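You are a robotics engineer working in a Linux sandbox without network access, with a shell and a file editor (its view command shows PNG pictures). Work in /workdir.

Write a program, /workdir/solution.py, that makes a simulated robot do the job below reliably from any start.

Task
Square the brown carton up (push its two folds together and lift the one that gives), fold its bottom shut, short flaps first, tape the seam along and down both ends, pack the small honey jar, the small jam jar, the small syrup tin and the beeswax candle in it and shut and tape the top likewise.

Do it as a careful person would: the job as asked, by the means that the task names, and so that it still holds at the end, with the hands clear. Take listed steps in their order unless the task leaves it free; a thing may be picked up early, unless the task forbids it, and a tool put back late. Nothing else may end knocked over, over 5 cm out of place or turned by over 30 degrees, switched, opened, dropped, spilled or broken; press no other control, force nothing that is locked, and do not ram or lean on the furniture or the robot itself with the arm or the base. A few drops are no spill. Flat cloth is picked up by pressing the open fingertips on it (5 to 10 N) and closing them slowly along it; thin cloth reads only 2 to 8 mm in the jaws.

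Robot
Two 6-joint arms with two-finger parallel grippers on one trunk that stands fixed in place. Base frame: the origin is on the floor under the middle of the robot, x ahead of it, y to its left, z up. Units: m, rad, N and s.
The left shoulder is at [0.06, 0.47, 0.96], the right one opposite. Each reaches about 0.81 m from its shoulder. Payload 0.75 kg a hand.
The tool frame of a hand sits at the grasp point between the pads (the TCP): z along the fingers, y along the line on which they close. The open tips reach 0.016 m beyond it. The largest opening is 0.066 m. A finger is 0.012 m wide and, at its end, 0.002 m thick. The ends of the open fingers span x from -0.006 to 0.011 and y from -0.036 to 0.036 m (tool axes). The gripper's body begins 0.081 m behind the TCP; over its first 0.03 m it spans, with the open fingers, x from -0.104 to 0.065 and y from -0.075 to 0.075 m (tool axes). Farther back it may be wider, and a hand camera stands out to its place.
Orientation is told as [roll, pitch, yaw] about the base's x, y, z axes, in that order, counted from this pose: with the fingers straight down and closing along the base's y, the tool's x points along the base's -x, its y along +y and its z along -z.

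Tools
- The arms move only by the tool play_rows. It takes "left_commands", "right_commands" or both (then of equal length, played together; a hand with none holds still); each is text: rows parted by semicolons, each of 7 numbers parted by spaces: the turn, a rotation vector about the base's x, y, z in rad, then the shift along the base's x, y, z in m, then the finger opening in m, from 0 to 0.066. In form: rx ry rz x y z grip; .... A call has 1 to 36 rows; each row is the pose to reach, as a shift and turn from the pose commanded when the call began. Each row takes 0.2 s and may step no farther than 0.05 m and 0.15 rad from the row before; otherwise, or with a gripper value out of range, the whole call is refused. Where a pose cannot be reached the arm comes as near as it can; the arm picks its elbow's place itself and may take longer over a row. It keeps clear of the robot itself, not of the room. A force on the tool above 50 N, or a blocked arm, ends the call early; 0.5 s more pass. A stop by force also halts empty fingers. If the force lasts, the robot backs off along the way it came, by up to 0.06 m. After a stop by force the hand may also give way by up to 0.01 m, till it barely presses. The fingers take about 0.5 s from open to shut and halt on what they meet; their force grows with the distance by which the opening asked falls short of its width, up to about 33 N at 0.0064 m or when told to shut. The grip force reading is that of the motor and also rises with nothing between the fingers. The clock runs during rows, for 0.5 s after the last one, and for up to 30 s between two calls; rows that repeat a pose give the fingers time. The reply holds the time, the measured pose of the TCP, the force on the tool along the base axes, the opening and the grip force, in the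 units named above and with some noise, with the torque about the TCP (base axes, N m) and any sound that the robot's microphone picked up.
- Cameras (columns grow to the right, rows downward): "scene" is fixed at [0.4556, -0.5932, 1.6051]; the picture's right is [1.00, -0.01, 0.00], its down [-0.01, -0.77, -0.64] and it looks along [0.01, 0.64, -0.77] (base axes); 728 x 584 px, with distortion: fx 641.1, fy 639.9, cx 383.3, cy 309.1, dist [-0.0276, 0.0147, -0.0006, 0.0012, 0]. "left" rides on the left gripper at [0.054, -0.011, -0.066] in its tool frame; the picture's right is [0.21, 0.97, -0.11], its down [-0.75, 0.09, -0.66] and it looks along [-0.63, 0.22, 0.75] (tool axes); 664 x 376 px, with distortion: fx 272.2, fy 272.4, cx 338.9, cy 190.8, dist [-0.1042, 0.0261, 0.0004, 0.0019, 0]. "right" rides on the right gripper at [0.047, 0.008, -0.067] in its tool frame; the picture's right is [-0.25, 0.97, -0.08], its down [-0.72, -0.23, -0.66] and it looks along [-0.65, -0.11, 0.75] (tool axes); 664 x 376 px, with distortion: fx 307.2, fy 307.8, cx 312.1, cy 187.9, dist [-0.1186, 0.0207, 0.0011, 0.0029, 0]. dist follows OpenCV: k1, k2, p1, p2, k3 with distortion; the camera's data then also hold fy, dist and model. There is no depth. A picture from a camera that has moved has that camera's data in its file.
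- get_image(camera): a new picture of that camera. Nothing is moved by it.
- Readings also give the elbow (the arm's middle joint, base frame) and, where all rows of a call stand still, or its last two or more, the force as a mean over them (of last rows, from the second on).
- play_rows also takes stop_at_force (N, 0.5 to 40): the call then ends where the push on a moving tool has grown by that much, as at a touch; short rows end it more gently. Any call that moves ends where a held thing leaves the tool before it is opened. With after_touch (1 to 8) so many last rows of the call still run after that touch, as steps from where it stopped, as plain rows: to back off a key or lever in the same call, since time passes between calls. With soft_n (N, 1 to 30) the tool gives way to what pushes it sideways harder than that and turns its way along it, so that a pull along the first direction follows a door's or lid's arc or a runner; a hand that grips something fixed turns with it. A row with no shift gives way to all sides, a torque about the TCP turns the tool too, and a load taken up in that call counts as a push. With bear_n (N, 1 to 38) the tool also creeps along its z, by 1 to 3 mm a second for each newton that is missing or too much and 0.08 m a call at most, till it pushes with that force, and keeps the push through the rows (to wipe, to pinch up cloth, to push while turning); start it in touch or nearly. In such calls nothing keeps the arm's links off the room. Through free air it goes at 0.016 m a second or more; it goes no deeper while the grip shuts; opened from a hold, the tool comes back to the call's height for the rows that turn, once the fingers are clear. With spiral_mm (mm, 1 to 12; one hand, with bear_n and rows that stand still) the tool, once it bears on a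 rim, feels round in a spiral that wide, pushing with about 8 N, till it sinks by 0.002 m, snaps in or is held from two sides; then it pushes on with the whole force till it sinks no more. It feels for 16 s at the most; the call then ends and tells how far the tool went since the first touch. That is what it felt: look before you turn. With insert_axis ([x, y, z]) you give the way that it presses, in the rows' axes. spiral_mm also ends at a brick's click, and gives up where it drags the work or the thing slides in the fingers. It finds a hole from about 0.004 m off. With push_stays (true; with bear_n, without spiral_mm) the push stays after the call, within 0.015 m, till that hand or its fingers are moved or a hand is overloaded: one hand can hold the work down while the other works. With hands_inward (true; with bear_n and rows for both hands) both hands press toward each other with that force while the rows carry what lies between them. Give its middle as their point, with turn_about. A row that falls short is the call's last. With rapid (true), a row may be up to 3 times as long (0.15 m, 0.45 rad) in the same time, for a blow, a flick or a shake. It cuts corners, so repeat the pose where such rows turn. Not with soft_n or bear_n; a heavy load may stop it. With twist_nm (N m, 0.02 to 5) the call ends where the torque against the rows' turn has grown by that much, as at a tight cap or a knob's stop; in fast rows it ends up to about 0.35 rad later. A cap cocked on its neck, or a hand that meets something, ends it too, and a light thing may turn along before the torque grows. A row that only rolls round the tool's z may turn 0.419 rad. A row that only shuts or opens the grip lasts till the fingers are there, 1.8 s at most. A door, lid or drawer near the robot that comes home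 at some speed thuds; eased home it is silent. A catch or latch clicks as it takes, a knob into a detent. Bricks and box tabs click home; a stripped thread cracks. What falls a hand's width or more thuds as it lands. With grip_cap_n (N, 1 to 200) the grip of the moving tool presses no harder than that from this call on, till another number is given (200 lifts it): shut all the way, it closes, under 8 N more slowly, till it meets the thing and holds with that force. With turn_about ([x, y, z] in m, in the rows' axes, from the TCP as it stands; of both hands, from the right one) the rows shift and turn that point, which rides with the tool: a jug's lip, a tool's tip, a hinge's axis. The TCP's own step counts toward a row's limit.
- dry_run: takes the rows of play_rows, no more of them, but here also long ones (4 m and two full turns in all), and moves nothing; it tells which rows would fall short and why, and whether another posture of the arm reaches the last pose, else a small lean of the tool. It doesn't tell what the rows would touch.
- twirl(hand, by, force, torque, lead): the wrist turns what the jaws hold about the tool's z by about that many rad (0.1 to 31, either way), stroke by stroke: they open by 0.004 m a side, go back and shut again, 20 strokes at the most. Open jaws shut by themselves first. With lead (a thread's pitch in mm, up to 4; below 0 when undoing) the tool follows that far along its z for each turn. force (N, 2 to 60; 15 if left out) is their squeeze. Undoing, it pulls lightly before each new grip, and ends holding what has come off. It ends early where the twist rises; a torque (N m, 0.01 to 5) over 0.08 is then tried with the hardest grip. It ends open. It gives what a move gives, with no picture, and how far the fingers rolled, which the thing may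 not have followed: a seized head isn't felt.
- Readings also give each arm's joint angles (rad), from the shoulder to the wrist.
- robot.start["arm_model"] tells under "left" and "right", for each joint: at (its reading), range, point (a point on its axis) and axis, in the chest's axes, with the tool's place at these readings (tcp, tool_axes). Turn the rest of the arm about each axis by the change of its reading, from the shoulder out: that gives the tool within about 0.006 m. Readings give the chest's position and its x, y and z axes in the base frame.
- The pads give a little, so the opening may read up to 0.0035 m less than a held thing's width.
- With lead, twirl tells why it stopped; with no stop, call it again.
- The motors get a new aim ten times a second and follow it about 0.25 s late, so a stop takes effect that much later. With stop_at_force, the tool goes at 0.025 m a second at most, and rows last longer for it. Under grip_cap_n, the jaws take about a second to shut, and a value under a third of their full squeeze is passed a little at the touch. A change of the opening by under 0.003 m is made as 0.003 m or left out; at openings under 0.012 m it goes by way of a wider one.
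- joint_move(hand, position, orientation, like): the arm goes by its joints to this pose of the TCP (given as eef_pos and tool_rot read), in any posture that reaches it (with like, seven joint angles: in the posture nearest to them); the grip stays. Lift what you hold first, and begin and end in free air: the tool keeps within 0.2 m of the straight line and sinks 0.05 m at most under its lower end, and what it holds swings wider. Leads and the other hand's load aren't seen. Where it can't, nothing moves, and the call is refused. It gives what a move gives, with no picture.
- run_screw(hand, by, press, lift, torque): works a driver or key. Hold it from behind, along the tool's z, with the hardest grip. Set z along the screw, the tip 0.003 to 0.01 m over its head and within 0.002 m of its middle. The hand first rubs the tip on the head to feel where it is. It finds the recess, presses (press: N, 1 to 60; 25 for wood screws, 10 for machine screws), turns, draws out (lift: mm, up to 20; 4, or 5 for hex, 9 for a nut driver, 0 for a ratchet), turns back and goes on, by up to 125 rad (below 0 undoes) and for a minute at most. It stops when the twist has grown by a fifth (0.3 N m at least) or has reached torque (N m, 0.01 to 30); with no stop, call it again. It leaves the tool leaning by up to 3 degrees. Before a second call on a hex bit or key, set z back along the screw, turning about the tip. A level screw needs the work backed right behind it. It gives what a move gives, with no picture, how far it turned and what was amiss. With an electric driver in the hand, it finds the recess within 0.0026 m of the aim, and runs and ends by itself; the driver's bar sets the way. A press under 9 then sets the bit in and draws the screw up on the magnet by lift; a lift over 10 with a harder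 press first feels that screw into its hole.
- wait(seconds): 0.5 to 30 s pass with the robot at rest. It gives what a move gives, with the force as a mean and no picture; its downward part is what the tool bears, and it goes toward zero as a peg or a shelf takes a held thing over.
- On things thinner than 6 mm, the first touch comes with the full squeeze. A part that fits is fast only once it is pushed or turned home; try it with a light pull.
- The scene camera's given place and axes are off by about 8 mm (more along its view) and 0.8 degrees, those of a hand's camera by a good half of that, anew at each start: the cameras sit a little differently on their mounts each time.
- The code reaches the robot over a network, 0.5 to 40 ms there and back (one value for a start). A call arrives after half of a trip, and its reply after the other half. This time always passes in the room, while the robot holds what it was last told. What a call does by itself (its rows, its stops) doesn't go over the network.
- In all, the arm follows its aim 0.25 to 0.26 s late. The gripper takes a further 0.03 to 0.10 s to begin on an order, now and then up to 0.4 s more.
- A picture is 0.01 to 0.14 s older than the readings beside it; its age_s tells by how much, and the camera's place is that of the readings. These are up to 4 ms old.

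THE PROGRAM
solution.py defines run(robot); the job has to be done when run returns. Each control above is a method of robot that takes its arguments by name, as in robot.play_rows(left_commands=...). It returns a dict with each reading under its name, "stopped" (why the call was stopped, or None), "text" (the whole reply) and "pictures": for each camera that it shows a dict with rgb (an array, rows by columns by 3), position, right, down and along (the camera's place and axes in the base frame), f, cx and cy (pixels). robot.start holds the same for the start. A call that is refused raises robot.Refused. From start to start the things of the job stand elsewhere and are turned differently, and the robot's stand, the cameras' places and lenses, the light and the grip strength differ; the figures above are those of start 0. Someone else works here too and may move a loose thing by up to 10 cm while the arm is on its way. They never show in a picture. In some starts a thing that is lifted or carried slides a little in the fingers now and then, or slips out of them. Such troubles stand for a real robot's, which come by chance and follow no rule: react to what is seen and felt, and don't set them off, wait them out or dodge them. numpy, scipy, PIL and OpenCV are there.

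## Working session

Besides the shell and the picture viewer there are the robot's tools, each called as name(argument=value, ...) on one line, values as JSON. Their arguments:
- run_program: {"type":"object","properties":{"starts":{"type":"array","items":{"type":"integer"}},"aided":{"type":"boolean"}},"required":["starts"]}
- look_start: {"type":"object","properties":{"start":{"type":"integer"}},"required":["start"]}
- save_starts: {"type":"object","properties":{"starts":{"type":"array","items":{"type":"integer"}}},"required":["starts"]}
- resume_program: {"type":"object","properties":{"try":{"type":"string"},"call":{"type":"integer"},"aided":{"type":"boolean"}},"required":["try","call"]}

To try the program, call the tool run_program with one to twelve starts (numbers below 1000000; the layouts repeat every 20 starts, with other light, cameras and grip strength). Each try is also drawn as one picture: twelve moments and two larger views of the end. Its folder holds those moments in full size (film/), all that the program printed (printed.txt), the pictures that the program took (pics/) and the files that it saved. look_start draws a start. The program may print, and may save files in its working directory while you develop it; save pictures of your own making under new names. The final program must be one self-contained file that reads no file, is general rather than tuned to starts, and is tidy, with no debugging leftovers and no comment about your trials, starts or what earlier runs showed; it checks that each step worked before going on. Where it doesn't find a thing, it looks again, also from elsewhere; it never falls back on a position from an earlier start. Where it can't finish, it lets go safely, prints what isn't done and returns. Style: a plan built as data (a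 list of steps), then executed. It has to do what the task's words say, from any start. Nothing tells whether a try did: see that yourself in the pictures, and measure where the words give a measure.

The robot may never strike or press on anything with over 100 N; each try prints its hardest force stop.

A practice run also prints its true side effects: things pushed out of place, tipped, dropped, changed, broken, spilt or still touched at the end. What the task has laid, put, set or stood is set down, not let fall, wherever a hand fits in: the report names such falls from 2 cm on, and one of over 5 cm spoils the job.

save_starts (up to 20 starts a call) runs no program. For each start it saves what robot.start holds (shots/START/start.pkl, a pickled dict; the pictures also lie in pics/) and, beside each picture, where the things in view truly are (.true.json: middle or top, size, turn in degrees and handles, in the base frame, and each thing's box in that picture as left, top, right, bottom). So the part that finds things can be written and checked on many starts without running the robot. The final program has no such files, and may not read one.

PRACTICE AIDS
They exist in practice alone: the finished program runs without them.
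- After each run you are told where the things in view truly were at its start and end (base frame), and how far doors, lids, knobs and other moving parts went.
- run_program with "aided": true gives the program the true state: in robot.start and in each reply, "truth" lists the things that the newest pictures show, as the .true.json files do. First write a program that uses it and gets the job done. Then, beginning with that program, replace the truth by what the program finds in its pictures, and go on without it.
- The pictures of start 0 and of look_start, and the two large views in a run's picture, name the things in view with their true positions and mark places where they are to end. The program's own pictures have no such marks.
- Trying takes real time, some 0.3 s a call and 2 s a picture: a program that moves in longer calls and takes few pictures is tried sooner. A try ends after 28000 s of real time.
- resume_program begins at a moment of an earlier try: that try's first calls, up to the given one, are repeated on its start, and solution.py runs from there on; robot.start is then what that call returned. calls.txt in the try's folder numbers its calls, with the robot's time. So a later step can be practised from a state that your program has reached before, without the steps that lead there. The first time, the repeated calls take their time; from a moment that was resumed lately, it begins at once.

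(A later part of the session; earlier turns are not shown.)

```bash
cd /workdir/dev && cat p4_carton.py p5_robot.py
```

```text
# ---------------------------------------------------------------- the opened carton

HALF_WIDTH, HALF_LENGTH, HALF_HEIGHT, FLAP, CARD = 0.0868, 0.1218, 0.0505, 0.0866, 0.0035
SHORT_HINGE = 0.0467
LONG_FLAPS, SHORT_FLAPS = [0, 2], [1, 3]


class Carton:
    """The opened carton. Its frame is at its middle, y along the seam and z toward the flaps that are worked on.

    Sides 0 to 3 face +x, +y, -x and -y. A flap's angle counts inward from upright.
    """

    def __init__(self, place):
        self.place = np.array(place, float)
        self.shear = np.zeros(1)
        self.flaps = np.zeros(4)
        self.lying = False
        self.on_flaps = True

    @property
    def frame(self):
        if self.lying:
            return table_frame(self.place) @ Pose(Z * (HALF_WIDTH * math.cos(self.shear[0]) + CARD / 2), spin(Y, -90))
        return table_frame(self.place) + Z * (HALF_HEIGHT + (FLAP if self.on_flaps else CARD / 2))

    def hinge(self, side):
        """The middle of a flap's hinge, half the hinge as a vector, and the way inward."""
        across_carton = HALF_WIDTH * vec(math.cos(self.shear[0]), math.sin(self.shear[0]), 0)
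        middle, half = (across_carton, Y * HALF_LENGTH) if side in LONG_FLAPS else (Y * HALF_LENGTH, -across_carton)
        sign = 1 if side < 2 else -1
        height = HALF_HEIGHT if side in LONG_FLAPS else SHORT_HINGE
        return middle * sign + Z * height, half * sign, unit(np.cross(Z, half * sign))

    def on_flap(self, side, degrees, reach, off=0.0, along=0.0):
        """A point off the outer face of a flap at this angle, that far from its hinge."""
        middle, half, inward = self.hinge(side)
        c, s = math.cos(rad(degrees)), math.sin(rad(degrees))
        return middle + unit(half) * along + reach * (c * Z + s * inward) + off * (s * Z - c * inward)

    def panels(self):
        """Walls, then flaps, each as its middle and two half sides in the base frame."""
        walls, flaps = [], []
        depth = HALF_HEIGHT + FLAP * self.on_flaps
        for side, angle in enumerate(self.flaps):
            middle, half, inward = self.hinge(side)
            up = Z * (middle[2] + depth - 0.004 * (self.on_flaps and side in SHORT_FLAPS)) / 2
            out = (math.cos(angle) * Z + math.sin(angle) * inward) * FLAP / 2
            walls.append((middle - up, half, up))
            flaps.append((middle + out, half - unit(half) * 0.0038, out))
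        frame = self.frame
        return np.array(walls + flaps) @ frame.R.T + np.outer((1, 0, 0), frame.p)

    def solids(self):
        return [Solid(Pose(middle, np.column_stack([unit(a), unit(b), unit(np.cross(a, b))])), (norm(a), norm(b), CARD / 2))
                for middle, a, b in self.panels()]


# ---------------------------------------------------------------- keeping clear

FINGER_BALLS = vec((0, 0, -0.005, 0.005), (0, 0.003, -0.025, 0.011), (0, 0.006, -0.05, 0.016), (0, 0.008, -0.075, 0.022))
HAND_BALLS = vec((0, -0.058, -0.103, 0.018), (0, -0.025, -0.103, 0.022), (0, 0.025, -0.103, 0.022), (0, 0.058, -0.103, 0.018),
                 (-0.088, 0, -0.131, 0.03), (-0.05, 0, -0.145, 0.022), (0.048, 0, -0.085, 0.018),
                 (0, 0, -0.135, 0.036), (0, 0, -0.18, 0.036), (0, 0, -0.216, 0.036))
STAND = Solid(Pose((0, 0, 0.4)), (0.18, 0.62, 0.435))


def carried(balls, pose):
    return np.column_stack([pose @ balls[:, :3], balls[:, 3]])


def hand_balls(pose, opening):
    """The hand as rows of (x, y, z, radius)."""
    finger = FINGER_BALLS + (0, opening / 2, 0, 0)
    return carried(np.vstack([finger, finger * (1, -1, 1, 1), HAND_BALLS]), pose)


def arm_balls(arm, q, opening):
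    """The hand, what it holds, and the links."""
    pose = arm.place(q)
    wrist = pose @ vec(0, 0, -0.216)
    elbow = arm.shoulder + rotv(Z * q[0]) @ vec(math.sin(q[1] + CRANK), 0, math.cos(q[1] + CRANK)) * UPPER_ARM
    links = np.column_stack([stroke(wrist, elbow, 7)[1:], np.full(6, 0.034)])
    return np.vstack([hand_balls(pose, opening), carried(arm.bulk, pose), links])


def gaps(balls, solids):
    """How near the balls come to each solid."""
    return np.array([np.min(solid.distance(balls[:, :3]) - balls[:, 3]) for solid in solids])


def gap(balls, solids):
    return gaps(balls, solids).min(initial=1.0)


class Balls:
    """Balls as an obstacle."""

    def __init__(self, balls):
        self.balls = balls

    def distance(self, points):
        return np.min(np.linalg.norm(points[:, None] - self.balls[:, :3], axis=-1) - self.balls[:, 3], axis=1)


def ease(arm, pose, near=RELAXED):
    """How far the joints stay from their ends, and the wrist from straight, at this pose; below 0 it is out of reach."""
    q = arm.joints(pose, near)
    return min(np.min(q - JOINT_LOW), np.min(JOINT_HIGH - q), q[4] * np.sign(near[4]) - LEAST_BEND - 0.04)


def route(arm, end, opening, solids, margin=0.02):
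    """Postures that lead the arm from its aim to the end posture by straight ways of the joints, clear of the solids."""
    start = arm.q_sent
    needed = np.minimum.reduce([gaps(arm_balls(arm, q, opening), solids) - 0.004 for q in (start, end)] + [np.full(len(solids), margin)])
    stops = []
    for q in (start, end):
        pose = arm.place(q)
        inward = unit((arm.shoulder - pose.p) * (1, 1, 0))
        for shift in (pose.R[:, 2] * -0.05, Z * 0.04, Z * 0.1 + inward * 0.02, Z * 0.18 + inward * 0.06, Z * 0.1 + inward * 0.12,
                      Z * 0.26 + inward * 0.12):
            stops.append(arm.joints(pose + shift, q))
        stops += [np.r_[q[0], lift, elbow, q[3:]] for lift, elbow in ((-0.6, 2.1), (-0.4, 1.6), (-0.9, 2.0))]
    nodes = [start, end] + [q for q in stops if np.all((q > JOINT_LOW) & (q < JOINT_HIGH)) and q[4] * np.sign(start[4]) > 0.2]

    def is_clear(a, b):
        between = np.linspace(a, b, 3 + int(np.sum(np.abs(b - a) * JOINT_SWEEP) / 0.02))
        return np.all(gaps(np.vstack([arm_balls(arm, q, opening) for q in between]), solids) >= needed)

    def length(i, j):
        return norm((nodes[i] - nodes[j]) * JOINT_SWEEP) + 0.02

    queue, reached = [(0.0, 0.0, [0])], set()
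    while queue:
        _, so_far, path = heapq.heappop(queue)
        if path[-1] in reached or (len(path) > 1 and not is_clear(nodes[path[-2]], nodes[path[-1]])):
            continue
        if path[-1] == 1:
            return [nodes[i] for i in path[1:]]
        reached.add(path[-1])
        for i in set(range(len(nodes))) - reached:
            heapq.heappush(queue, (so_far + length(path[-1], i) + length(i, 1), so_far + length(path[-1], i), path + [i]))
    return None
```

```bash
cd /workdir/dev && cat p6_work.py
```

```text
# ---------------------------------------------------------------- the worker

# Places from which the left hand looks (x, y, z, azimuth, tilt, roll); the right hand's are their mirror images.
HIGH_LOOKS = ((0.26, 0.33, 1.03, 0, 0, 0), (0.40, 0.30, 1.03, 0, 0, 0), (0.53, 0.32, 1.04, 0, 5, 0), (0.54, 0.50, 1.04, 0, 10, 0),
              (0.42, 0.56, 1.03, 0, 0, 0), (0.30, 0.44, 1.03, 20, 10, 0), (0.25, 0.57, 1.05, 20, 0, 0))
LOW_LOOKS = ((0.27, 0.07, 0.95, 10, 45, 135), (0.40, 0.18, 0.94, -50, 30, 90), (0.53, 0.15, 0.94, -90, 30, 90),
             (0.47, 0.19, 0.93, -130, 60, -90), (0.33, 0.17, 0.93, -90, 60, -90), (0.41, 0.07, 0.93, -90, 45, -135),
             (0.39, -0.02, 0.94, -30, 15, -90))
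REST = (0.28, 0.44, 1.03, 0, 0, 0)


def mirrored(arm, x, y, z, azimuth, tilt, roll):
    return Pose((x, y * arm.side, z), aim(azimuth * arm.side, tilt, roll * arm.side))


def backed(pose, distance):
    return pose + pose.R[:, 2] * -distance


def opening_for(width):
    return min(width + 0.022, OPEN)


class Worker(Body):
    """The robot together with what it knows of the table."""

    def __init__(self, robot):
        super().__init__(robot)
        self.cameras = {arm: Camera(arm.name, arm) for arm in self.arms}
        self.cameras["scene"] = Camera("scene")
        self.items, self.gun, self.leaflet = make_things()
        self.flat = Thing("flat carton", [], [Part((0.274, 0.41), 0, 0.013, 0, -0.085)])
        self.carton = None
        self.table = Solid(Pose((0.6, 0, TABLE_GUESS - 0.4)), (0.4, 0.8, 0.4))
        self.level, self.spots = TABLE_GUESS, None
        self.held = {}

    def other(self, arm):
        return self.right if arm is self.left else self.left

    def look(self, *eyes):
        cameras = [self.cameras[eye] for eye in eyes if eye in self.cameras]
        return [View(camera, self.robot.get_image(camera=camera.name)["pictures"][camera.name]) for camera in cameras]

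    def obstacles(self, *but):
        things = (*self.items, self.gun, self.leaflet, self.flat, self.carton)
        return ([STAND] + [self.table] * (self.table not in but)
                + [solid for thing in things if thing and thing.place is not None and thing not in but for solid in thing.solids()])

    def go(self, paths, **options):
        """Moves along paths that nothing should stop."""
        if not self.move(paths, **options):
            raise Trouble(f"the move was stopped ({self.reply['stopped']})")

    def travel(self, arm, pose, opening=None, but=(), pace=1.0):
        """Brings one hand to the pose through free air."""
        opening = arm.grip if opening is None else opening
        other = self.other(arm)
        solids = self.obstacles(*but) + [Balls(arm_balls(other, other.q, other.width))]
        way = route(arm, arm.joints(pose, arm.q_sent), max(opening, arm.width), solids)
        if way is None:
            raise Trouble(f"the {arm.name} hand finds no free way")
        path = [(arm.place(q), opening) for q in way]
        self.go({arm: path + path[-1:]}, by_joints=True, step=0.045 * pace, turn=0.14 * pace)

    def look_at(self, arm, target, distance, pitch=40, turn=0):
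        """Brings the hand's camera to see the target between the open fingertips, and takes a picture."""
        solids = self.obstacles()
        for steeper, more in itertools.product((0, 10, 20, 30), (0, 15, -15, 30, -30)):
            turned = aim(heading(target - arm.shoulder) + (turn + more) * arm.side, 62 - pitch - steeper)
            pose = Pose(target, turned) @ Pose(vec(0.47, 0, -0.88) * (distance - 0.095))
            if ease(arm, pose) > 0.05 and gap(arm_balls(arm, arm.joints(pose), OPEN), solids) > 0.02:
                self.travel(arm, pose, OPEN)
                break
        return self.look(arm)

    def survey(self):
        """Looks the table over, calibrates arms and cameras on the flat carton and finds everything."""
        for arm in self.arms:
            self.swing(arm, mirrored(arm, *HIGH_LOOKS[0]))
        views = []
        for number, place in enumerate(HIGH_LOOKS):
            self.go({arm: [(mirrored(arm, *place), OPEN)] * 2 for arm in self.arms}, by_joints=True, step=0.045, turn=0.14)
            views += self.look(*self.arms, *["scene"] * (number % 3 == 0))
        votes = Votes(views, self.level)
        locate(self.leaflet, votes, votes.grid[..., 0] > 0.5)
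        for arm in self.arms:
            for place in (*LOW_LOOKS, REST):
                pose = mirrored(arm, *place)
                if gap(hand_balls(pose, OPEN), self.obstacles()) > 0.04:
                    self.travel(arm, pose)
                    views += self.look(arm)
        for camera in self.cameras.values():
            learn_cast(camera, [view for view in views if view.camera is camera])
        score, place = rough_flat(views)
        if score < 0.15:
            raise Trouble("the flat carton is not to be seen")
        edges, misses = calibrate(views, place)
        if len(misses) < 600 or np.median(np.abs(misses)) > 0.4:
            raise Trouble("the pictures disagree about the flat carton")
        if max(len(points) for view, (points, _, _) in zip(views, edges) if not view.camera.arm) < 55:
            del self.cameras["scene"]
            views = [view for view in views if view.camera.arm]
        self.flat.place, self.level = place, place[2]
        votes = Votes(views, self.level)
        self.table, self.spots = find_table(votes, self.flat.frame)
        self.leaflet.place = None
        self.find([self.leaflet], votes)
        self.find([self.gun], votes)
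        self.find(self.items, votes)
        self.views = views

    def find(self, things, votes):
        """Places the things so that together they fit the pictures best; tells whether all are to be seen."""
        free = (votes.clear_of(self.obstacles(self.table, self.flat, *things), 0.015)
                & (self.table.distance(votes.grid - Z * 0.1) < 0))

        def share_out(order):
            allowed, total, shares = free, 0, {}
            for thing in order:
                shares[thing] = allowed
                score, place = votes.search(thing, allowed)
                allowed = allowed & (np.linalg.norm(votes.grid - place[:3], axis=-1) > 0.038)
                total += score
            return total, shares

        _, shares = max(map(share_out, itertools.permutations(things)), key=lambda result: result[0])
        return all([locate(thing, votes, allowed) for thing, allowed in shares.items()])

    def find_again(self, thing, views, radius):
        """Looks for the thing round where it was last known."""
        return self.find([thing], Votes(views, self.level, thing.place[:2] - radius, thing.place[:2] + radius))

    # ------------------------------------------------------------ planning moves

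    def rehearse(self, beats, near=RELAXED):
        """The balls that the arms sweep in these moves, one after the other; None if an arm cannot follow."""
        balls = []
        for arm in self.arms:
            pose, opening = None, OPEN
            for point in (point for beat in beats for point in beat.get(arm, ())):
                end, opening = point if isinstance(point, tuple) else (point, opening) if isinstance(point, Pose) else (pose, point)
                count = 1 + int(pose is not None and max(norm(end.p - pose.p) / 0.025, norm(logr(end.R @ pose.R.T)) / 0.2))
                for share in np.arange(1, count + 1) / count:
                    between = pose.blend(end, share) if pose else end
                    if ease(arm, between, near) < 0:
                        return None
                    balls.append(arm_balls(arm, arm.joints(between, near), opening))
                pose = end
        return np.vstack(balls)

    def in_the_way(self, balls, margin=0.008):
        return [thing for thing in (*self.loose, self.gun) if thing.place is not None and gap(balls, thing.solids()) < margin]

    @property
    def loose(self):
        return self.items

    def toll(self, balls):
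        """What it costs to have these balls swept: things to move first, and nearness to what stays."""
        nearest = -1 if balls is None else gap(balls, [STAND] + self.leaflet.solids())
        if nearest < 0.003:
            return math.inf
        return max(0, 0.02 - nearest) * 100 + sum(3 if thing is self.gun else 0.1 for thing in self.in_the_way(balls))

    # ------------------------------------------------------------ picking and placing

    def stance_cost(self, arm, pose, opening, solids):
        """How awkward it is to bring the hand to this pose along its fingers."""
        slack = min(ease(arm, pose), ease(arm, backed(pose, 0.08)))
        if slack < 0.05:
            return math.inf
        balls = np.vstack([arm_balls(arm, arm.joints(backed(pose, back)), opening) for back in (0, 0.02, 0.05)])
        nearest = gap(balls, solids)
        return math.inf if nearest < -0.002 else max(0, 0.012 - nearest) * 80 + max(0, 0.4 - slack)

    def grasps(self, thing):
        """The ways to take the thing where it stands, the best first: (cost, arm, grip, width)."""
        solids = self.obstacles(thing, self.table)
        ways = [(cost + self.stance_cost(arm, thing.frame @ grip, opening_for(width), solids), arm, grip, width)
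                for arm in self.arms for grip, width, cost in thing.grips()]
        return sorted((way for way in ways if way[0] < math.inf), key=lambda way: way[0])

    def pick(self, thing, choose):
        """Takes the thing in the way that choose() gives as (arm, grip, width, ...), having looked at it once more."""
        for _ in range(6):
            choice = choose()
            arm, grip, width = choice[:3]
            opening, expected = opening_for(width), thing.frame @ grip
            self.travel(arm, backed(expected, 0.08), opening)
            if not self.find_again(thing, self.look(arm, "scene"), 0.03):
                self.seek(thing, arm)
                continue
            grip = min((grip for grip, _, _ in thing.grips()), key=lambda grip: norm((thing.frame @ grip).R - expected.R))
            pose = thing.frame @ grip
            if self.stance_cost(arm, pose, opening, self.obstacles(thing, self.table)) == math.inf:
                continue
            self.go({arm: [backed(pose, 0.05)] * 2})
            self.settle({arm: backed(pose, 0.05)}, 0.003, 1)
            self.go({arm: [backed(arm.goal, -0.05)] * 2 + [0.0] * 4}, step=0.015)
            if abs(arm.width - width + 0.001) < 0.007:
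                break
            self.go({arm: [opening] * 3 + [backed(pose, 0.08)]}, step=0.015)
        else:
            raise Trouble(f"the fingers do not get hold of the {thing.name}")
        hand = thing.frame.inv() @ arm.pose
        askew = 0 if thing.is_round else (heading(hand.R[:, 1]) + 45) % 90 - 45
        closing = hand.R[:, 1]
        held = Pose(hand.p + closing * (closing @ (grip.p - hand.p)), spin(Z, -askew) @ hand.R).inv()
        self.held[arm], thing.place = (thing, held, width), None
        arm.bulk, arm.load = carried(thing.balls, held), (thing.weight, TIP @ held @ thing.balls[:, :3].mean(axis=0))
        self.go({arm: [arm.goal + Z * 0.02]}, step=0.01)
        return choice

    def put(self, arm, frame, opening=None, back=0.06):
        """Sets the held thing down from just above the frame, lets go and draws the hand back."""
        thing, held, width = self.held[arm]
        pose = frame @ held.inv()
        self.go({arm: [pose + Z * 0.012] * 2}, step=0.015)
        self.settle({arm: pose + Z * 0.012}, 0.003, 1)
        arm.load = (0.0, np.zeros(3))
        self.go({arm: [arm.goal + Z * -0.014] * 2}, step=0.005)
        standing = arm.pose @ held
        thing.place = np.r_[standing.p[:2], frame.p[2], rad(heading(standing.R[:, 0]))]
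        self.go({arm: [opening or opening_for(width)] * 3})
        arm.bulk = arm.bulk[:0]
        del self.held[arm]
        self.go({arm: [backed(arm.goal, back)]}, step=0.015)

    def seek(self, thing, arm):
        """Looks for a thing that has left its place, from more and more places."""
        views = self.look("scene")
        for count, place in enumerate(sorted(HIGH_LOOKS, key=lambda place: norm(mirrored(arm, *place).p - thing.place[:3]))):
            self.travel(arm, mirrored(arm, *place), OPEN)
            views += self.look(arm)
            if count and self.find_again(thing, views, 0.1 + 0.04 * count):
                return
        raise Trouble(f"the {thing.name} is not to be seen")

    def parking(self, thing, wanted):
        """A grasp, and a frame on the table that leaves the wanted balls free."""
        solids = self.obstacles(thing, self.table)
        grasps = self.grasps(thing)[:8]
        turns = (0, 15, -15, 30, -30, 45, -45) if thing is self.gun else (0, 30, -30, 60, -60, 90, -90)
        options = []
        for turn in turns:
            R = spin(Z, turn) @ thing.frame.R
            points = self.spots[:, None] + thing.balls[:, :3] @ R.T
            room, spare = (np.min([solid.distance(points.reshape(-1, 3)).reshape(points.shape[:2]) - thing.balls[:, 3] for solid in group], axis=(0, 2))
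                           for group in (solids, [Balls(wanted[wanted[:, 2] - wanted[:, 3] < self.level + 0.1])]))
            way = np.linalg.norm(self.spots - thing.place[:3], axis=1)
            costs = way + abs(turn) / 1000 + 5 * (0.04 - room).clip(0) + 3 * (0.04 - spare).clip(0)
            options += [(costs[i], Pose(self.spots[i], R)) for i in np.flatnonzero((room > 0.015) & (spare > 0.022))]
        for _, frame in sorted(options, key=lambda option: option[0]):
            for _, arm, grip, width in grasps:
                pose = frame @ grip
                if norm((pose.p - arm.shoulder)[:2]) < 0.62 and self.stance_cost(arm, pose, opening_for(width), solids) < 0.3:
                    return arm, grip, width, frame
        raise Trouble(f"there is no room to set the {thing.name} aside")

    def make_room(self, balls, later=None):
        """Sets aside what stands in the way of the balls, to where it leaves the later ones free as well."""
        wanted = balls if later is None else np.vstack([balls, later])
        for thing in self.in_the_way(balls):
            arm, _, _, frame = self.pick(thing, lambda: self.parking(thing, wanted))
            self.travel(arm, frame @ self.held[arm][1].inv() + Z * 0.02, pace=0.6)
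            self.put(arm, frame)
```

```bash
cd /workdir/dev && cat p7_job.py dj.py mj.py mj_extra.py mkd
```

```text
# ---------------------------------------------------------------- the job

class Job(Worker):

    def workplace(self, azimuth, y):
        """A frame on the table for the carton, its seam at this azimuth, as near to the robot as the table's edge allows."""
        for x in np.arange(0.41, 0.53, 0.005):
            frame = Pose((x, y, self.level), spin(Z, azimuth - 90))
            corners = frame @ lattice((-HALF_WIDTH, HALF_WIDTH), (-HALF_LENGTH, HALF_LENGTH), [-0.1])
            if self.table.distance(corners).max() < 0.01:
                break
        return frame

    def squaring(self, x, skews):
        """The moves that open the flat carton out; x is where along the folds the hands work, skews turn them."""
        left, right = self.arms
        frame = self.flat.frame @ Pose(X * x)

        def stop(y, z, tilt=42):
            return frame @ Pose((0, y, z), aim(-90 + skews[0], tilt, -90))

        def pry(y, z):
            return frame @ Pose((0, y, z), aim(90 + skews[1], 32, 90)) @ Pose(Y * OPEN / 2)

        def lift(*stages):
            return [pry(-0.12 - radius * math.cos(rad(angle)), CARD + radius * math.sin(rad(angle))) for angle, radius in stages]

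        def level(y, z):
            return frame @ Pose((0, y, z), aim(90 + skews[2], 90, 90))

        return {"ready": {left: [(stop(0.127, 0.03), 0.0)], right: [(pry(-0.296, 0.03), OPEN)]},
                "down": {left: [stop(0.127, 0.002)], right: [pry(-0.296, 0.0102)]},
                "touch": {left: [stop(0.122, 0.002)], right: [pry(-0.289, 0.0102)]},
                "crack": {left: [stop(0.122, 0.002)], right: lift((8, 0.169), (16, 0.169), (24, 0.169))},
                "lift": {left: [stop(0.123, 0.002)], right: lift((40, 0.169), (55, 0.169))},
                "erect": {left: [stop(0.125, 0.001)], right: lift((70, 0.16), (82, 0.159), (96, 0.158))},
                "give way": {left: [stop(0.155, 0.04), (stop(0.27, 0.108, 90), OPEN)]},
                "overbend": {right: lift((106, 0.157), (116, 0.157), (125, 0.159), (131, 0.161), (131, 0.161), (131, 0.161),
                                         (122, 0.17), (109, 0.176), (96, 0.18), (88, 0.21))},
                "go round": {right: [(level(-0.24, 0.22), 0.0), level(-0.24, 0.11)], left: [stop(0.14, 0.098, 90)]},
                "right": {right: [level(-0.17, 0.095), level(-0.115, 0.1), OPEN, OPEN]},
                "clamp": {left: [stop(0.125, 0.098, 90)], right: [level(-0.101, 0.1)]},
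                "raise": {left: [stop(0.125, 0.2, 90)], right: [level(-0.101, 0.202)]}}

    def clamped(self, frame, turn, tilt, reach=0.113):
        """Both hands at the end walls, their fingers level when turn is 0; the frame lies between them."""
        return {arm: frame @ Pose(Y * arm.side * reach, aim(-90 * arm.side, tilt, 180 - arm.side * turn)) for arm in self.arms}

    def best_squaring(self):
        def cost(x, skews, arm):
            beats = self.squaring(x, skews)
            return self.toll(self.rehearse([{arm: beat.get(arm, [])} for beat in beats.values()])) + (norm(skews) / 30) ** 2 / 2

        options = []
        for x in (0, -0.025, 0.025):
            left = min((cost(x, (skew, 0, 0), self.left), skew) for skew in (0, 12, 24, 36, -12))
            right = min((cost(x, (0, *skews), self.right), skews) for skews in itertools.product((0, 12, -12, 24, -24), (0, 18, -18)))
            options.append((left[0] + right[0] + abs(x) * 12, x, (left[1], *right[1])))
        return min(options)

    def crack_open(self, beats, force, rises):
        """Pushes the folds together at the level of their creases and lifts the right one; tells whether the walls gave."""
        left, right = self.arms
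        for arm, [(pose, opening)] in beats["ready"].items():
            self.travel(arm, pose, opening)
        starts = {arm: beats["down"][arm][0] + Z * rise for arm, rise in zip(self.arms, rises)}
        self.go({arm: [pose + Z * 0.002] * 2 for arm, pose in starts.items()}, step=0.012)
        self.settle(starts, 0.0008, 4)
        trims = {arm: Z * (rise + (arm.goal.p - arm.pose.p)[2]) for arm, rise in zip(self.arms, rises)}; self.say("down", F=self.flat.frame)
        for name, push in (("touch", 1), ("touch", 4), ("touch", force), ("crack", force), ("lift", 7)):
            inward = unit(beats[name][right][-1] @ (Y * -OPEN / 2) - beats[name][left][-1].p)
            self.go({arm: [arm.pressing(pose, (inward * arm.side - Z * 0.18) * push) + trims[arm] for pose in path + path[-1:]]
                     for arm, path in beats[name].items()}, step=0.007); self.say(name, F=self.flat.frame)
        _, across_folds, height = (left.pose.p - right.pose @ (Y * -OPEN / 2)) @ self.flat.frame.R
        self.look(*self.arms, "scene"); note("radius", math.hypot(across_folds - 0.24, height))
        return abs(math.hypot(across_folds - 0.24, height) - 0.171) < 0.009

    def square_up(self):
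        cost, x, skews = self.best_squaring()
        if cost == math.inf:
            raise Trouble("the hands do not reach both folds")
        beats = self.squaring(x, skews)
        stand = self.workplace(90, -0.02)
        grip = stand @ Pose((0.01, 0, HALF_HEIGHT + FLAP - x))
        stages = [self.clamped(grip + Z * 0.065, turn, 90) for turn in range(-90, 1, 15)]
        stages += [self.clamped(grip + Z * height, 0, 72) for height in (0.02, -0.003)]
        turning = {arm: [stage[arm] for stage in stages] for arm in self.arms}
        parting = {arm: [pose] for arm, pose in self.clamped(grip, 0, 72, 0.15).items()}
        self.make_room(np.vstack([self.rehearse([*beats.values(), turning, parting]), self.working_room(),
                                  np.c_[self.flat.frame @ stroke((-0.12, 0.12, 0.02), (0.12, 0.12, 0.02), 16), [0.02] * 16]]))
        self.mark("parked")
        if not self.crack_open(beats, 22, (0, 0)):
            raise Trouble("neither fold gives")
        flat, self.flat.place = self.flat.frame, None
        for name, beat in list(beats.items())[5:]:
            self.go(beat, step=0.014 if name in ("erect", "overbend", "right") else 0.03); self.say(name, F=flat)
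            if name in ("go round",): self.look(*self.arms, "scene")
        self.go(turning); self.say("turned", F=stand)
        self.go(parting, step=0.006); self.say("free", [])
        self.carton = Carton(np.r_[stand.p, 0])

    def working_room(self):
        """Balls that cover the table where the carton is worked on."""
        spots = lattice(np.linspace(-0.07, 0.07, 4), np.linspace(-0.17, 0.17, 8), [0.04]).reshape(-1, 3)
        frames = [self.workplace(azimuth, y) for azimuth, y in ((90, -0.02), (109, -0.045), (128, -0.07))]
        return np.vstack([np.c_[frame @ spots, np.full(len(spots), 0.045)] for frame in frames])

    def inspect(self):
        target = self.carton.frame @ (Z * 0.04)
        views = [view for arm in self.arms for view in self.look_at(arm, target, 0.33)] + self.look("scene")
        self.track(views)

    def on_short_flap(self, arm, angle, frame=None):
        side = 2 - arm.side
        tilt = np.interp(angle, (0, 90, 150), (38, 30, 23))
        return (frame or self.carton.frame) @ Pose(self.carton.on_flap(side, angle, 0.055, 0.003), aim(-90 * arm.side, tilt))

    def fold_short_flaps(self):
        carton = self.carton
        self.inspect()
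        for arm in self.arms:
            self.travel(arm, self.on_short_flap(arm, deg(carton.flaps[2 - arm.side]) - 20), 0.0)
        carton.shear[:] = 0
        for angles in ((0, 20, 40, 60), (75, 90), (105, 120)):
            self.go({arm: [self.on_short_flap(arm, angle) for angle in angles] for arm in self.arms}, step=0.008); self.say("s%d" % angles[-1], F=carton.frame)
        start, goal = carton.frame, self.workplace(128, -0.07)
        carton.place = np.r_[goal.p, rad(38)]
        self.go({arm: [self.on_short_flap(arm, 120, start.blend(carton.frame, i / 6)) for i in range(1, 7)] for arm in self.arms}, step=0.012, turn=0.07); self.say("turn", F=carton.frame)
        self.go({arm: [self.on_short_flap(arm, angle) for angle in (135, 150, 150)] for arm in self.arms}, step=0.008); self.say("s150", F=carton.frame)
        self.go({arm: [self.on_short_flap(arm, angle) for angle in (120, 90, 60)] for arm in self.arms}); self.say("rel", [])
        carton.flaps[SHORT_FLAPS] = rad(85)


# ======== dev harness
import pickle, io, glob, os, time, traceback
np.set_printoptions(suppress=True, linewidth=200, precision=3)
def tdict(r): return {t["name"].replace("brown carton ", ""): t for t in (r.get("truth") or [])}
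def flat_frame(T):
    a = np.array(T["back wall"]["pivot"]); b = np.array(T["left wall"]["centre"])
    ey = unit((b - a) * [1, 1, 0]); ex = np.cross(ey, Z); o = a + ey * 0.29; o[2] = a[2] - 0.0095
    return Pose(o, np.column_stack([ex, ey, Z]))
def ints(v): return "(" + ",".join("%d" % round(x) for x in v) + ")"
class Pk(pickle.Pickler):
    def persistent_id(s, o):
        if isinstance(o, type) and globals().get(o.__name__) is o and o.__module__ == Pose.__module__: return o.__name__
        if isinstance(o, Spy): return "robot"
class Unpk(pickle.Unpickler):
    def persistent_load(s, n): return None if n == "robot" else globals()[n]
def dumps(o):
    f = io.BytesIO(); Pk(f).dump(o); return f.getvalue()
def loads(b): return Unpk(io.BytesIO(b)).load()
def records(path):
    with open(path, "rb") as f:
        while True:
            try: yield pickle.load(f)
            except EOFError: return
class Spy:
    """wraps the robot: keeps the truth, logs the pictures"""
    def __init__(s, robot): s.r = robot; s.start = robot.start; s.Refused = robot.Refused; s.T = tdict(robot.start); s.first = dict(s.T); s.n = 0; s.fresh = {}
    def __getattr__(s, name):
        def call(**k):
            r = getattr(s.r, name)(**k); s.n += 1; s.fresh = tdict(r); s.T.update(s.fresh); s.first = {**s.T, **s.first}; s.last = r
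            if name != "get_image":
                odd = [l for l in r["text"].split("\n") if not l.startswith(("clock", "left_", "right_", "chest", "left joints", "right joints", "stops so"))]
                if odd: note("TEXT", s.n, " | ".join(odd)[:200])
            return r
        return call
def note(*a):
    with open("notes.txt", "a") as f: print(*a, file=f)
def true_carton(T, M, like):
    """carton model from the truth, with the conventions of the model like"""
    k = {n: M @ np.array(T[n + " wall"]["centre"]) for n in ("left", "right", "back")}; c = (k["left"] + k["right"]) / 2; F = like.frame
    ey = unit(k["left"] - k["right"]); sy = np.sign(ey @ F.R[:, 1]); u = unit(k["back"] - c); su = np.sign(u @ F.R[:, 0])
    C = Carton(np.r_[c[:2], like.place[2], rad(heading(ey * sy) - 90)]); C.on_flaps, C.lying = like.on_flaps, like.lying; C.shear[0] = math.asin(u @ ey * su * sy)
    end = "bottom" if like.on_flaps else "top"; names = [("back", "front")[int(su < 0)], ("left", "right")[int(sy < 0)], ("back", "front")[int(su > 0)], ("left", "right")[int(sy > 0)]]
    C.flaps = np.radians([T.get(f"{n} {end} flap", dict(now=0))["now"] for n in names]); C.dz = c[2] - C.frame.p[2]
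    return C
def cdiff(C, D): return "%s yaw%.0f sh%.0f/%.0f fl%s/%s" % (ints((C.place - D.place)[:3] @ table_frame(D.place).R * 1000), deg(wrap(C.place[3] - D.place[3])), deg(C.shear[0]), deg(D.shear[0]), ints(np.degrees(C.flaps)), ints(np.degrees(D.flaps)))
def harness(Base):
    class DevJob(Base):
        def __init__(s, robot):
            super().__init__(Spy(robot)); s.M = Pose(); s.tag = "start"; s.done = []
            if robot.start["clock"] > 0.5:
                key = np.r_[robot.start["left_eef_pos"], robot.start["right_eef_pos"]]; best = (9, None)
                for f in sorted(glob.glob("/workdir/runs/*/marks.pkl"))[::-1][:80]:
                    for st in records(f):
                        d = norm(st["key"] - key) + 0.00002 * abs(st["clock"] - robot.start["clock"])
                        if d < best[0]: best = (d, st, f)
                spy = s.robot; s.__dict__.update(loads(best[1]["state"])); s.robot = spy; spy.T = {**best[1]["T"], **spy.T}; s.take(dict(robot.start, stopped=None))
                print("resumed", best[2].split("/")[-2], best[1]["tag"], "%.4f" % best[0])
        def state(s): return dumps({k: v for k, v in s.__dict__.items() if k not in ("robot", "reply", "views")})
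        def mark(s, tag):
            note("MARK", tag, "call", s.robot.n, "t=%.1f" % s.reply["clock"]); s.tag = tag
            pickle.dump(dict(tag=tag, n=s.robot.n, clock=s.reply["clock"], key=np.r_[s.reply["left_eef_pos"], s.reply["right_eef_pos"]], state=s.state(), T=s.robot.T, reply={k: v for k, v in s.reply.items() if k != "pictures"}), open("marks.pkl", "ab"))
        def look(s, *eyes):
            views = []
            for eye in eyes:
                for v in super().look(eye):
                    views.append(v); p = s.robot.last["pictures"][v.camera.name]
                    pickle.dump(dict(n=s.robot.n, tag=s.tag, cam=v.camera.name, pic={k: x for k, x in p.items() if k != "rgb"}, T=dict(s.robot.T), fresh=list(s.robot.fresh), state=s.state()), open("looks.pkl", "ab"))
            return views
        def true(s, name): return next((t for k, t in s.robot.T.items() if name in k), None)
        def err(s, th):
            t = s.true(th.name)
            if th.place is None: return th.name[:2] + " MISS%.2f" % getattr(th, "score", 0)
            if not t: return th.name[:2] + "?"
            e = th.frame.inv() @ (s.M @ np.array(t["centre"])) * 1000; e[2] = (deg(th.place[3]) - t["yaw"] + 90) % 180 - 90
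            return "%s%.2f/%d%s" % (th.name[:2], th.score, getattr(th, "support", 0), ints(e if len(th.yaws) > 1 else e[:2]))
        def survey(s):
            super().survey()
            if "back wall" in s.robot.T:
                s.M = s.flat.frame @ flat_frame(s.robot.T).inv(); pickle.dump(s.robot.first, open("truth.pkl", "wb"))
                note(ints((s.M @ s.flat.frame.p - s.flat.frame.p) * 1000), ints(s.table.half[:2] * 200), "scene" in s.cameras, *[s.err(t) for t in (s.gun, *s.items)])
        def track(s, views, **k):
            if not hasattr(Base, "track"): D = true_carton(s.robot.T, s.M, s.carton); note("guess", cdiff(s.carton, D), "dz%.0f" % (D.dz * 1000)); s.carton.__dict__.update(D.__dict__); return
            r = super().track(views, **k)
            if s.robot.T: note("track", cdiff(s.carton, true_carton(s.robot.T, s.M, s.carton)), r)
            return r
        def pick(s, th, choose):
            r = super().pick(th, choose); note("picked", th.name, r[0].name, "w%.3f" % r[0].width, "score %.2f" % th.score); return r
        def find_again(s, th, views, radius):
            ok = super().find_again(th, views, radius); note("again", len(views), ok, s.err(th)); return ok
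        def angles(s):
            return " ".join("%s=%.0f" % ("".join(w[0] if w != "back" else "k" for w in n.split()[:2]), t["now"]) for n, t in sorted(s.robot.T.items()) if "now" in t and abs(t["now"]) > 1.6 and n not in ("back wall", "right wall"))
        def say(s, tag="", arms=None, F=Pose()):
            note(tag, *["%s%s e%s F%s" % (a.name[0].upper(), ints(F.inv() @ a.pose.p * 1000), ints((a.pose.p - a.goal.p) @ F.R * 1000), ints(a.force @ F.R)) for a in (s.arms if arms is None else arms)], s.angles())
    return DevJob
def dev_run(robot, *steps):
    j = harness(Job)(robot)
    try:
        for name in steps:
            if name not in j.done: getattr(j, name.split(":")[0])(*name.split(":")[2:]); j.done.append(name); j.mark(name)
    except (Trouble, robot.Refused) as e: print("TROUBLE", name, str(e)[:200], [f.lineno for f in traceback.extract_tb(e.__traceback__)][1:]); note("TROUBLE", e)
    return j
"""ideal mock of the job on true layouts: mj.py 'step step' layouts"""
exec(open("/workdir/dev/lm.py").read())
class Mock:
    class Refused(Exception): pass
    def boot(s): s.now = dict(s.start); s.arms = {h: Arm(h, s.start) for h in HANDS}; s.t = 0
    def play_rows(s, **k):
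        for h, a in s.arms.items():
            if h + "_commands" in k:
                rows = k[h + "_commands"].split(";"); real = getattr(s.j, h); q = real.q_sent.copy(); P = real.chain(q); q[[0, 3, 5]] *= -a.side; w = float(rows[-1].split()[6])
                s.now.update({h + "_eef_pos": list(P.p), h + "_tool_rot": list(Rotation.from_matrix(P.R @ DOWN.T).as_euler("xyz")), h + "_joint angles": list(np.insert(q, 2, 0)), h + "_grip_width": max(w, s.j.between.get(h, 0))})
        s.t += 0.5 + 0.2 * len(rows); s.now["clock"] = s.t; s.now["text"] = "heard: rip snap"
        return dict(s.now)
    def joint_move(s, hand, **k): return s.play_rows(**{hand + "_commands": "0 0 0 0 0 0 %f" % s.now[hand + "_grip_width"]})
    def wait(s, seconds): return dict(s.now)
class MJ(Job):
    def look(s, *e): return []
    def find_again(s, *a): return True
    def track(s, *a, **k): return True
    def say(s, *a, **k): pass
    def mark(s, *a): pass
    def pick(s, th, choose):
        def c():
            r = choose(); s.between[r[0].name] = r[2]; return r
        p = th.place.copy(); r = super().pick(th, c); s.log.append(th.name[:3] + ints(p[:2] * 100)); return r
    def put(s, arm, frame, *a, **k):
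        super().put(arm, frame, *a, **k); s.between[arm.name] = 0; s.log[-1] += ints(frame.p[:2] * 100)
if os.path.exists("/workdir/dev/mj_extra.py"): exec(open("/workdir/dev/mj_extra.py").read())
def mock(n, steps):
    r = Mock(); j = layout(n, MJ, r); r.boot(); r.j = j; j.between = {}; j.log = []; t = time.time()
    try:
        for a in j.arms: j.swing(a, mirrored(a, *REST))
        for name in steps: getattr(j, name.split(":")[0])(*name.split(":")[2:])
        print(n, "ok %.0fs/%.0fs" % (r.t, time.time() - t), *j.log, flush=True)
    except Trouble as e: print(n, name, e, ["%s:%d" % (f.name, f.lineno) for f in traceback.extract_tb(e.__traceback__) if "p7" in f.filename or "p6" in f.filename or "p8" in f.filename], *j.log, flush=True)
    return j
if __name__ == "__main__" and len(sys.argv) > 1 and sys.argv[0].endswith("mj.py"):
    for n in map(int, sys.argv[2:] or range(20)): mock(n, sys.argv[1].split())
def note(*a): pass
def _c(s, *a): Job.crack_open(s, *a); return True
MJ.crack_open = _c
#!/bin/bash
# mkd step step ... : dev solution that runs these Job methods
cd /workdir/dev; s=""; for a in "$@"; do s="$s, \"$a\""; done; (cat p[0-9]_*.py dj.py; echo "def run(robot): dev_run(robot$s)") > ../solution.py; python3 -m py_compile ../solution.py; date
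```

```bash
cd /workdir/dev && cat p3_things.py
```

```text
# ---------------------------------------------------------------- loose things

def colour_classes(tones):
    redness, yellowness, light = np.moveaxis(tones, -1, 0)
    return {"red": redness - 0.5 * yellowness > 0.5,
            "yellow": (redness + yellowness + 0.6 * light.clip(0) > 0.95) & (yellowness > redness) & (redness > 0),
            "green": (redness < -0.13) & (yellowness > 0.05),
            "white": greyness(tones) & (light > 0.15)}


def ring(radius, height, x=0.0, y=0.0, count=12):
    angles = np.arange(count) * 2 * np.pi / count
    return np.column_stack([x + radius * np.cos(angles), y + radius * np.sin(angles), np.full(count, height)])


def stroke(start, end, count=8):
    return np.linspace(start, end, count)


class Solid:
    """A box; with a radius, grown by that much round its upright edges."""

    def __init__(self, pose, half, radius=0.0):
        self.pose, self.half, self.radius = pose, np.array(half, float), radius

    def distance(self, points):
        x, y, z = np.moveaxis(np.abs((points - self.pose.p) @ self.pose.R) - self.half, -1, 0)
        return self.corner(self.corner(x, y) - self.radius, z)

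    @staticmethod
    def corner(a, b):
        return np.where((a > 0) & (b > 0), np.hypot(a, b), np.maximum(a, b))


class Part:
    """An upright part of a thing: a box of size (length, width), or a cylinder of size (diameter,)."""

    def __init__(self, size, low, high, x=0.0, y=0.0, shows=True):
        self.size, self.low, self.high, self.middle, self.shows = size, low, high, vec(x, y, 0), shows
        if len(size) == 1:
            self.corners = ring(size[0] * 0.503, 0, x, y, 28)
        else:
            ends = self.middle + vec(*size, 0) / 2 * [(1, 1, 0), (-1, 1, 0), (-1, -1, 0), (1, -1, 0), (1, 1, 0)]
            self.corners = np.vstack([stroke(a, b, round(norm(b - a) / 0.006) + 1)[1:] for a, b in zip(ends, ends[1:])])

    def solid(self, frame):
        pose, height = frame @ Pose(self.middle + Z * (self.low + self.high) / 2), self.high - self.low
        if len(self.size) == 1:
            return Solid(pose, (0, 0, height / 2), self.size[0] / 2)
        return Solid(pose, vec(*self.size, height) / 2)

    def outline(self, eye):
        """Points on the edges that show from the eye, each with the ways along the edge and out from it."""
        along = np.roll(self.corners, -1, axis=0) - self.corners
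        middles = self.corners + along / 2
        along /= np.linalg.norm(along, axis=1, keepdims=True)
        out = np.cross(along, Z)
        facing = np.sum((eye - middles) * out, axis=1) > 0
        rows = [np.hstack([middles + Z * self.high, along, out])[facing | (eye[2] > self.high)],
                np.hstack([middles + Z * self.low, along, out])[facing | (eye[2] < self.low)]]
        for i in np.flatnonzero(facing != np.roll(facing, 1)):
            rows += [np.r_[self.corners[i] + Z * z, Z, out[i]] for z in np.arange(self.low + 0.004, self.high - 0.002, 0.006)]
        return np.vstack(rows)


class Thing:
    """Something that stands on the table. Probes (colour, weight, points) find it; its parts' edges place it exactly."""

    def __init__(self, name, probes, parts=(), yaws=(0,), rim=None):
        self.name, self.probes, self.parts, self.yaws, self.rim = name, probes, parts, yaws, rim
        self.place = None

    @property
    def frame(self):
        return table_frame(self.place)

    def solids(self):
        return [part.solid(self.frame) for part in self.parts]


class Leaflet(Thing):
    """The leaning board; its place is the middle of its lower edge."""

    def solids(self):
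        return [Solid(self.frame @ Pose(R=spin(Y, 36)) @ Pose((0.05, 0, 0.165)), (0.05, 0.22, 0.165))]


class Item(Thing):
    """Something to pack. Its first part is its body; the rim is that of the part which shows most from above."""

    weight = 1.3

    def __init__(self, name, colour, top_weight, parts, yaws=(0,), rim=0):
        probes = [(colour, 0.4, ring(0.018, 0.03)), (colour, top_weight, ring(0.014, 0.062)), (colour, -0.3, ring(0.045, 0.03))]
        super().__init__(name, probes, parts, yaws, parts[rim])
        size, self.height = parts[0].size, parts[-1].high
        self.is_round = len(size) == 1
        self.balls = vec(*((side * (size[0] - size[-1]) * 0.6, 0, z, size[-1] / 2)
                           for side in (-1, 1) for z in (size[-1] / 2, self.height - size[-1] / 2)))

    def grips(self):
        """Ways to hold it: the fingertips' pose in its frame, its width there, and a cost."""
        turns = range(0, 360, 15 if self.is_round else 90)
        return [(Pose(Z * (self.rim.high - 0.021), aim(turn, tilt, roll)) @ TIP, self.parts[0].size[0 if turn % 180 else -1],
                 abs(tilt - 15) / 100 + roll / 1000 + 0.1 * (turn % 180 and not self.is_round))
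                for turn in turns for tilt in (5, 15, 25, 35, 45) for roll in (0, 180)]


class Gun(Thing):
    """The tape gun; x runs from the handle to the nose, z is up as it lies."""

    weight, is_round = 4.4, False
    balls = vec(*((x, -0.0168, 0.029, 0.018) for x in np.linspace(-0.14, -0.04, 5)), *np.c_[ring(0.027, 0.029, 0.037, 0.0095, 6), [0.03] * 6],
                (0.105, -0.03, 0.029, 0.029), (0.1415, -0.0505, 0.015, 0.014), (0.1415, -0.0505, 0.042, 0.014))

    def __init__(self):
        super().__init__(
            "tape gun",
            [("red", 0.35, ring(0.026, 0.055, 0.037, 0.0095)), ("yellow", 0.3, ring(0.045, 0.055, 0.037, 0.0095)),
             ("red", 0.35, stroke((-0.145, -0.0168, 0.03), (-0.04, -0.0168, 0.03)))],
            [Part((0.12, 0.022), 0.013, 0.045, -0.0935, -0.0168), Part((0.106,), 0.005, 0.053, 0.037, 0.0095),
             Part((0.073,), 0.053, 0.054, 0.037, 0.0095), Part((0.075, 0.07), 0, 0.056, 0.116, -0.03, shows=False)],
            range(0, 360, 5))

    def grips(self):
        return [(Pose((-0.05, -0.0168, 0.029), aim(turn, 0, 180)) @ TIP, 0.022, abs(turn) / 20) for turn in (0, 6, -6, 11, -11)]


def make_things():
    honey = Item("honey jar", "yellow", -0.3, [Part((0.052,), 0.001, 0.054), Part((0.049,), 0.060, 0.068)], rim=1)
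    jam = Item("jam jar", "red", -0.3, [Part((0.052,), 0.001, 0.048), Part((0.049,), 0.054, 0.062)], rim=1)
    tin = Item("syrup tin", "green", 0.2, [Part((0.052, 0.036), 0.001, 0.062), Part((0.02,), 0.066, 0.071)], range(0, 180, 10))
    candle = Item("candle", "yellow", 0.2, [Part((0.0448,), 0.001, 0.055)])
    leaflet = Leaflet("leaflet", [("white", 1.0, stroke((0.015, -0.2, 0.01), (0.015, 0.2, 0.01), 40)),
                                  ("white", -1.0, stroke((-0.012, -0.2, 0.0), (-0.012, 0.2, 0.0), 40)),
                                  ("white", -0.3, stroke((0.01, -0.225, 0.01), (0.01, 0.225, 0.01), 2))], yaws=range(-60, 61, 3))
    return (honey, jam, tin, candle), Gun(), leaflet


class Votes:
    """Maps of the table that tell, for a height over it, what the views agree on there."""

    CELL = 0.003

    def __init__(self, views, level, low=(0.14, -0.78), high=(0.92, 0.78)):
        self.views, self.maps = views, {}
        self.grid = lattice(*(np.arange(a, b, self.CELL) for a, b in zip(low, high)), [level])[:, :, 0]

    def layer(self, height):
        """The share of each colour, and under "edge" the way that edges run, as a complex number of twice their angle."""
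        if height not in self.maps:
            sums, seen = {}, 0
            for view in self.views:
                pixels = view.project((self.grid + Z * height).astype(np.float32))
                (ux, vx), (uy, vy) = (np.moveaxis(np.gradient(pixels, axis=axis), -1, 0) for axis in (0, 1))
                weight = np.sqrt(np.abs(ux * vy - uy * vx)).clip(0, 2) / 2 * view.shows(pixels)
                colours = contrasts(view.colours(pixels))
                slope = np.gradient(colours, axis=0) + 1j * np.gradient(colours, axis=1)
                found = dict(colour_classes(view.tones(pixels)),
                             edge=np.sum(slope ** 2, axis=2) / (np.sum(np.abs(slope) ** 2, axis=2) + 0.04))
                sums = {name: sums.get(name, 0) + weight * value for name, value in found.items()}
                seen = seen + weight
            self.maps[height] = {name: np.pad(value / np.maximum(seen, 0.5 + len(self.views) / 10), 80) for name, value in sums.items()}
        return self.maps[height]

    def clear_of(self, solids, margin):
        return np.all([solid.distance(self.grid + Z * 0.03) > margin for solid in solids], axis=0)

    def gather(self, name, points, factors):
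        votes, (rows, columns) = self.layer(points[0, 2])[name], self.grid.shape[:2]
        shifts = np.round(points[:, :2] / self.CELL).astype(int) + 80
        return sum(votes[i:i + rows, j:j + columns] * factor for (i, j), factor in zip(shifts, factors)).real / len(points)

    def scores(self, thing):
        """For each cell, how well the thing fits there, and at which yaw."""
        if thing not in self.maps:
            best, yaws = np.full(self.grid.shape[:2], -1.0), np.zeros(self.grid.shape[:2])
            for yaw in thing.yaws:
                turn = spin(Z, yaw).T
                score = sum(self.gather(colour, points @ turn, itertools.repeat(weight)) for colour, weight, points in thing.probes)
                if thing.rim:
                    points, _, out = np.hsplit(thing.rim.outline(Z)[:len(thing.rim.corners)], 3)
                    score = score + self.gather("edge", points @ turn, (out @ turn @ (1, -1j, 0)) ** 2)
                yaws[score > best] = rad(yaw)
                best = np.maximum(best, score)
            self.maps[thing] = best, yaws
        return self.maps[thing]

    def search(self, thing, allowed=True):
        scores, yaws = self.scores(thing)
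        scores = np.where(allowed, scores, -1)
        cell = np.unravel_index(scores.argmax(), scores.shape)
        return scores[cell], np.r_[self.grid[cell], yaws[cell]]


def contrasts(colours):
    """Colours on a scale on which a change of hue counts for more than one of brightness."""
    roots = np.sqrt(colours)
    return roots - 0.6 * roots.mean(axis=-1, keepdims=True)


def strongest_edges(view, points, along, out, reach):
    """For each edge point: the sharpest change of colour across it within reach, the step across, and the change."""
    pixels, normals = across(view, points, along, out)
    span = reach * view.focus[0] / np.linalg.norm(points - view.pose.p, axis=1) + 2
    offsets = np.arange(-math.ceil(span.max()) - 1, math.ceil(span.max()) + 1.1, 0.5)
    colours = contrasts(view.colours(pixels[:, None] + offsets[:, None] * normals[:, None]))
    change = np.linalg.norm(colours[:, 4:] - colours[:, :-4], axis=2)
    offsets = offsets[2:-2]
    best = (change * np.exp(-0.5 * (offsets / span[:, None]) ** 2) * (np.abs(offsets) <= span[:, None])).argmax(axis=1)
    found = pixels + offsets[best, None] * normals
    return found, normals, span, change[np.arange(len(best)), best] * view.shows(pixels) * view.shows(found)


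def thing_edges(view, thing, frame, reach):
    rows = np.vstack([part.outline(frame.inv() @ view.pose.p) for part in thing.parts if part.shows])
    points, along, out = np.hsplit(rows, 3)
    found, normals, span, change = strongest_edges(view, frame @ points, along @ frame.R.T, out @ frame.R.T, reach)
    good = change > 0.5
    return points[good], found[good], (normals / (1 + span / 2)[:, None])[good]


def refine(thing, views, place, reaches):
    """Fits the place to the thing's edges; returns how many edge points agree with it."""
    def misses():
        frame = table_frame(place)
        return np.concatenate([np.sum((view.project(frame @ points, pose) - found) * weights, axis=1)
                               for view, pose, (points, found, weights) in zip(views, poses, edges)])

    poses, expected = [view.pose for view in views], place.copy()
    for reach in reaches:
        edges = [thing_edges(view, thing, table_frame(place), reach) for view in views]
        adjust([(place, expected, vec(0.02, 0.02, 0.0005, 0.5 if len(thing.yaws) > 1 else 1e-4))], misses)
    return np.sum(np.exp(-(2 * misses()) ** 2))


def locate(thing, votes, allowed=True):
    """Finds the thing in the votes' views; tells whether it is there."""
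    score, place = votes.search(thing, allowed)
    thing.score = score
    if score < 0.58:
        return False
    if thing.parts:
        views = [view for view in votes.views if view.holds(view.project(place[:3] + Z * 0.03))]
        views = sorted(views, key=lambda view: norm(view.pose.p - place[:3]) / view.focus[0])[:8]
        thing.support = refine(thing, views, place, (0.004, 0.002, 0.001))
    thing.place = place
    return True


def bare_table(votes, flat):
    """Where the views agree on bare table top, in the tone that it has round the flat carton, or on card."""
    rim = flat @ (ring(1, 0, count=60) * (0.2, 0.28, 0) - Y * 0.085)
    samples = np.vstack([view.tones(pixels[view.holds(pixels)]) for view in votes.views for pixels in [view.project(rim)]])
    wood = np.median(samples[~greyness(samples)], axis=0)
    bare, seen = 0, 0
    for view in votes.views:
        pixels = view.project(votes.grid)
        tones = view.tones(pixels)
        other = np.any(list(colour_classes(tones).values()), axis=0) | greyness(tones)
        strength = tones[..., :2] @ wood[:2] / (wood[:2] @ wood[:2])
        alike = ((np.linalg.norm(tones[..., :2] - strength[..., None] * wood[:2], axis=-1) < 0.05)
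                 & (strength > 0.55) & (strength < 1.35) & (np.abs(tones[..., 2] - wood[2]) < 0.55))
        alike |= cardness(tones) > 0.5
        bare = bare + (view.shows(pixels) & alike)
        seen = seen + (view.shows(pixels) & (alike | ~other))
    return (bare >= 3) & (bare > 0.6 * seen)


def best_run(values):
    """First and last index of the stretch with the greatest sum."""
    sums = np.r_[0, np.cumsum(values)]
    end = np.argmax(sums - np.minimum.accumulate(sums))
    return np.argmin(sums[:end + 1]), end - 1


def find_table(votes, flat):
    """The table as the rectangle that holds most bare top and least else, and the spots on it that are surely table."""
    bare = bare_table(votes, flat)
    gains, points = np.where(bare[::2, ::2], 1.0, -0.7).ravel(), votes.grid[::2, ::2].reshape(-1, 3) - flat.p
    best = (0, None)
    for yaw in range(-44, 45):
        cells = np.round((points @ spin(Z, yaw))[:, :2] / 0.01).astype(int) + 150
        limits = np.array([(140, 160), (130, 160)])
        for axis in (1, 0, 1, 0):
            band = (cells[:, 1 - axis] >= limits[1 - axis, 0]) & (cells[:, 1 - axis] <= limits[1 - axis, 1])
            profile = np.bincount(cells[band, axis], gains[band])
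            limits[axis] = best_run(profile - 1e-6)
        gain = profile[limits[0, 0]:limits[0, 1] + 1].sum()
        if gain > best[0]:
            middle = flat.p + spin(Z, yaw) @ vec(*(limits.mean(axis=1) - 150) * 0.01, -0.4)
            best = (gain, Solid(Pose(middle, spin(Z, yaw)), (*(np.ptp(limits, axis=1) + 1) * 0.005, 0.4)))
    sure = (cv2.blur(bare.astype(float), (31, 31)) > 0.7) & (best[1].distance(votes.grid - Z * 0.1) < -0.055)
    return best[1], votes.grid[::5, ::5][sure[::5, ::5]]
```

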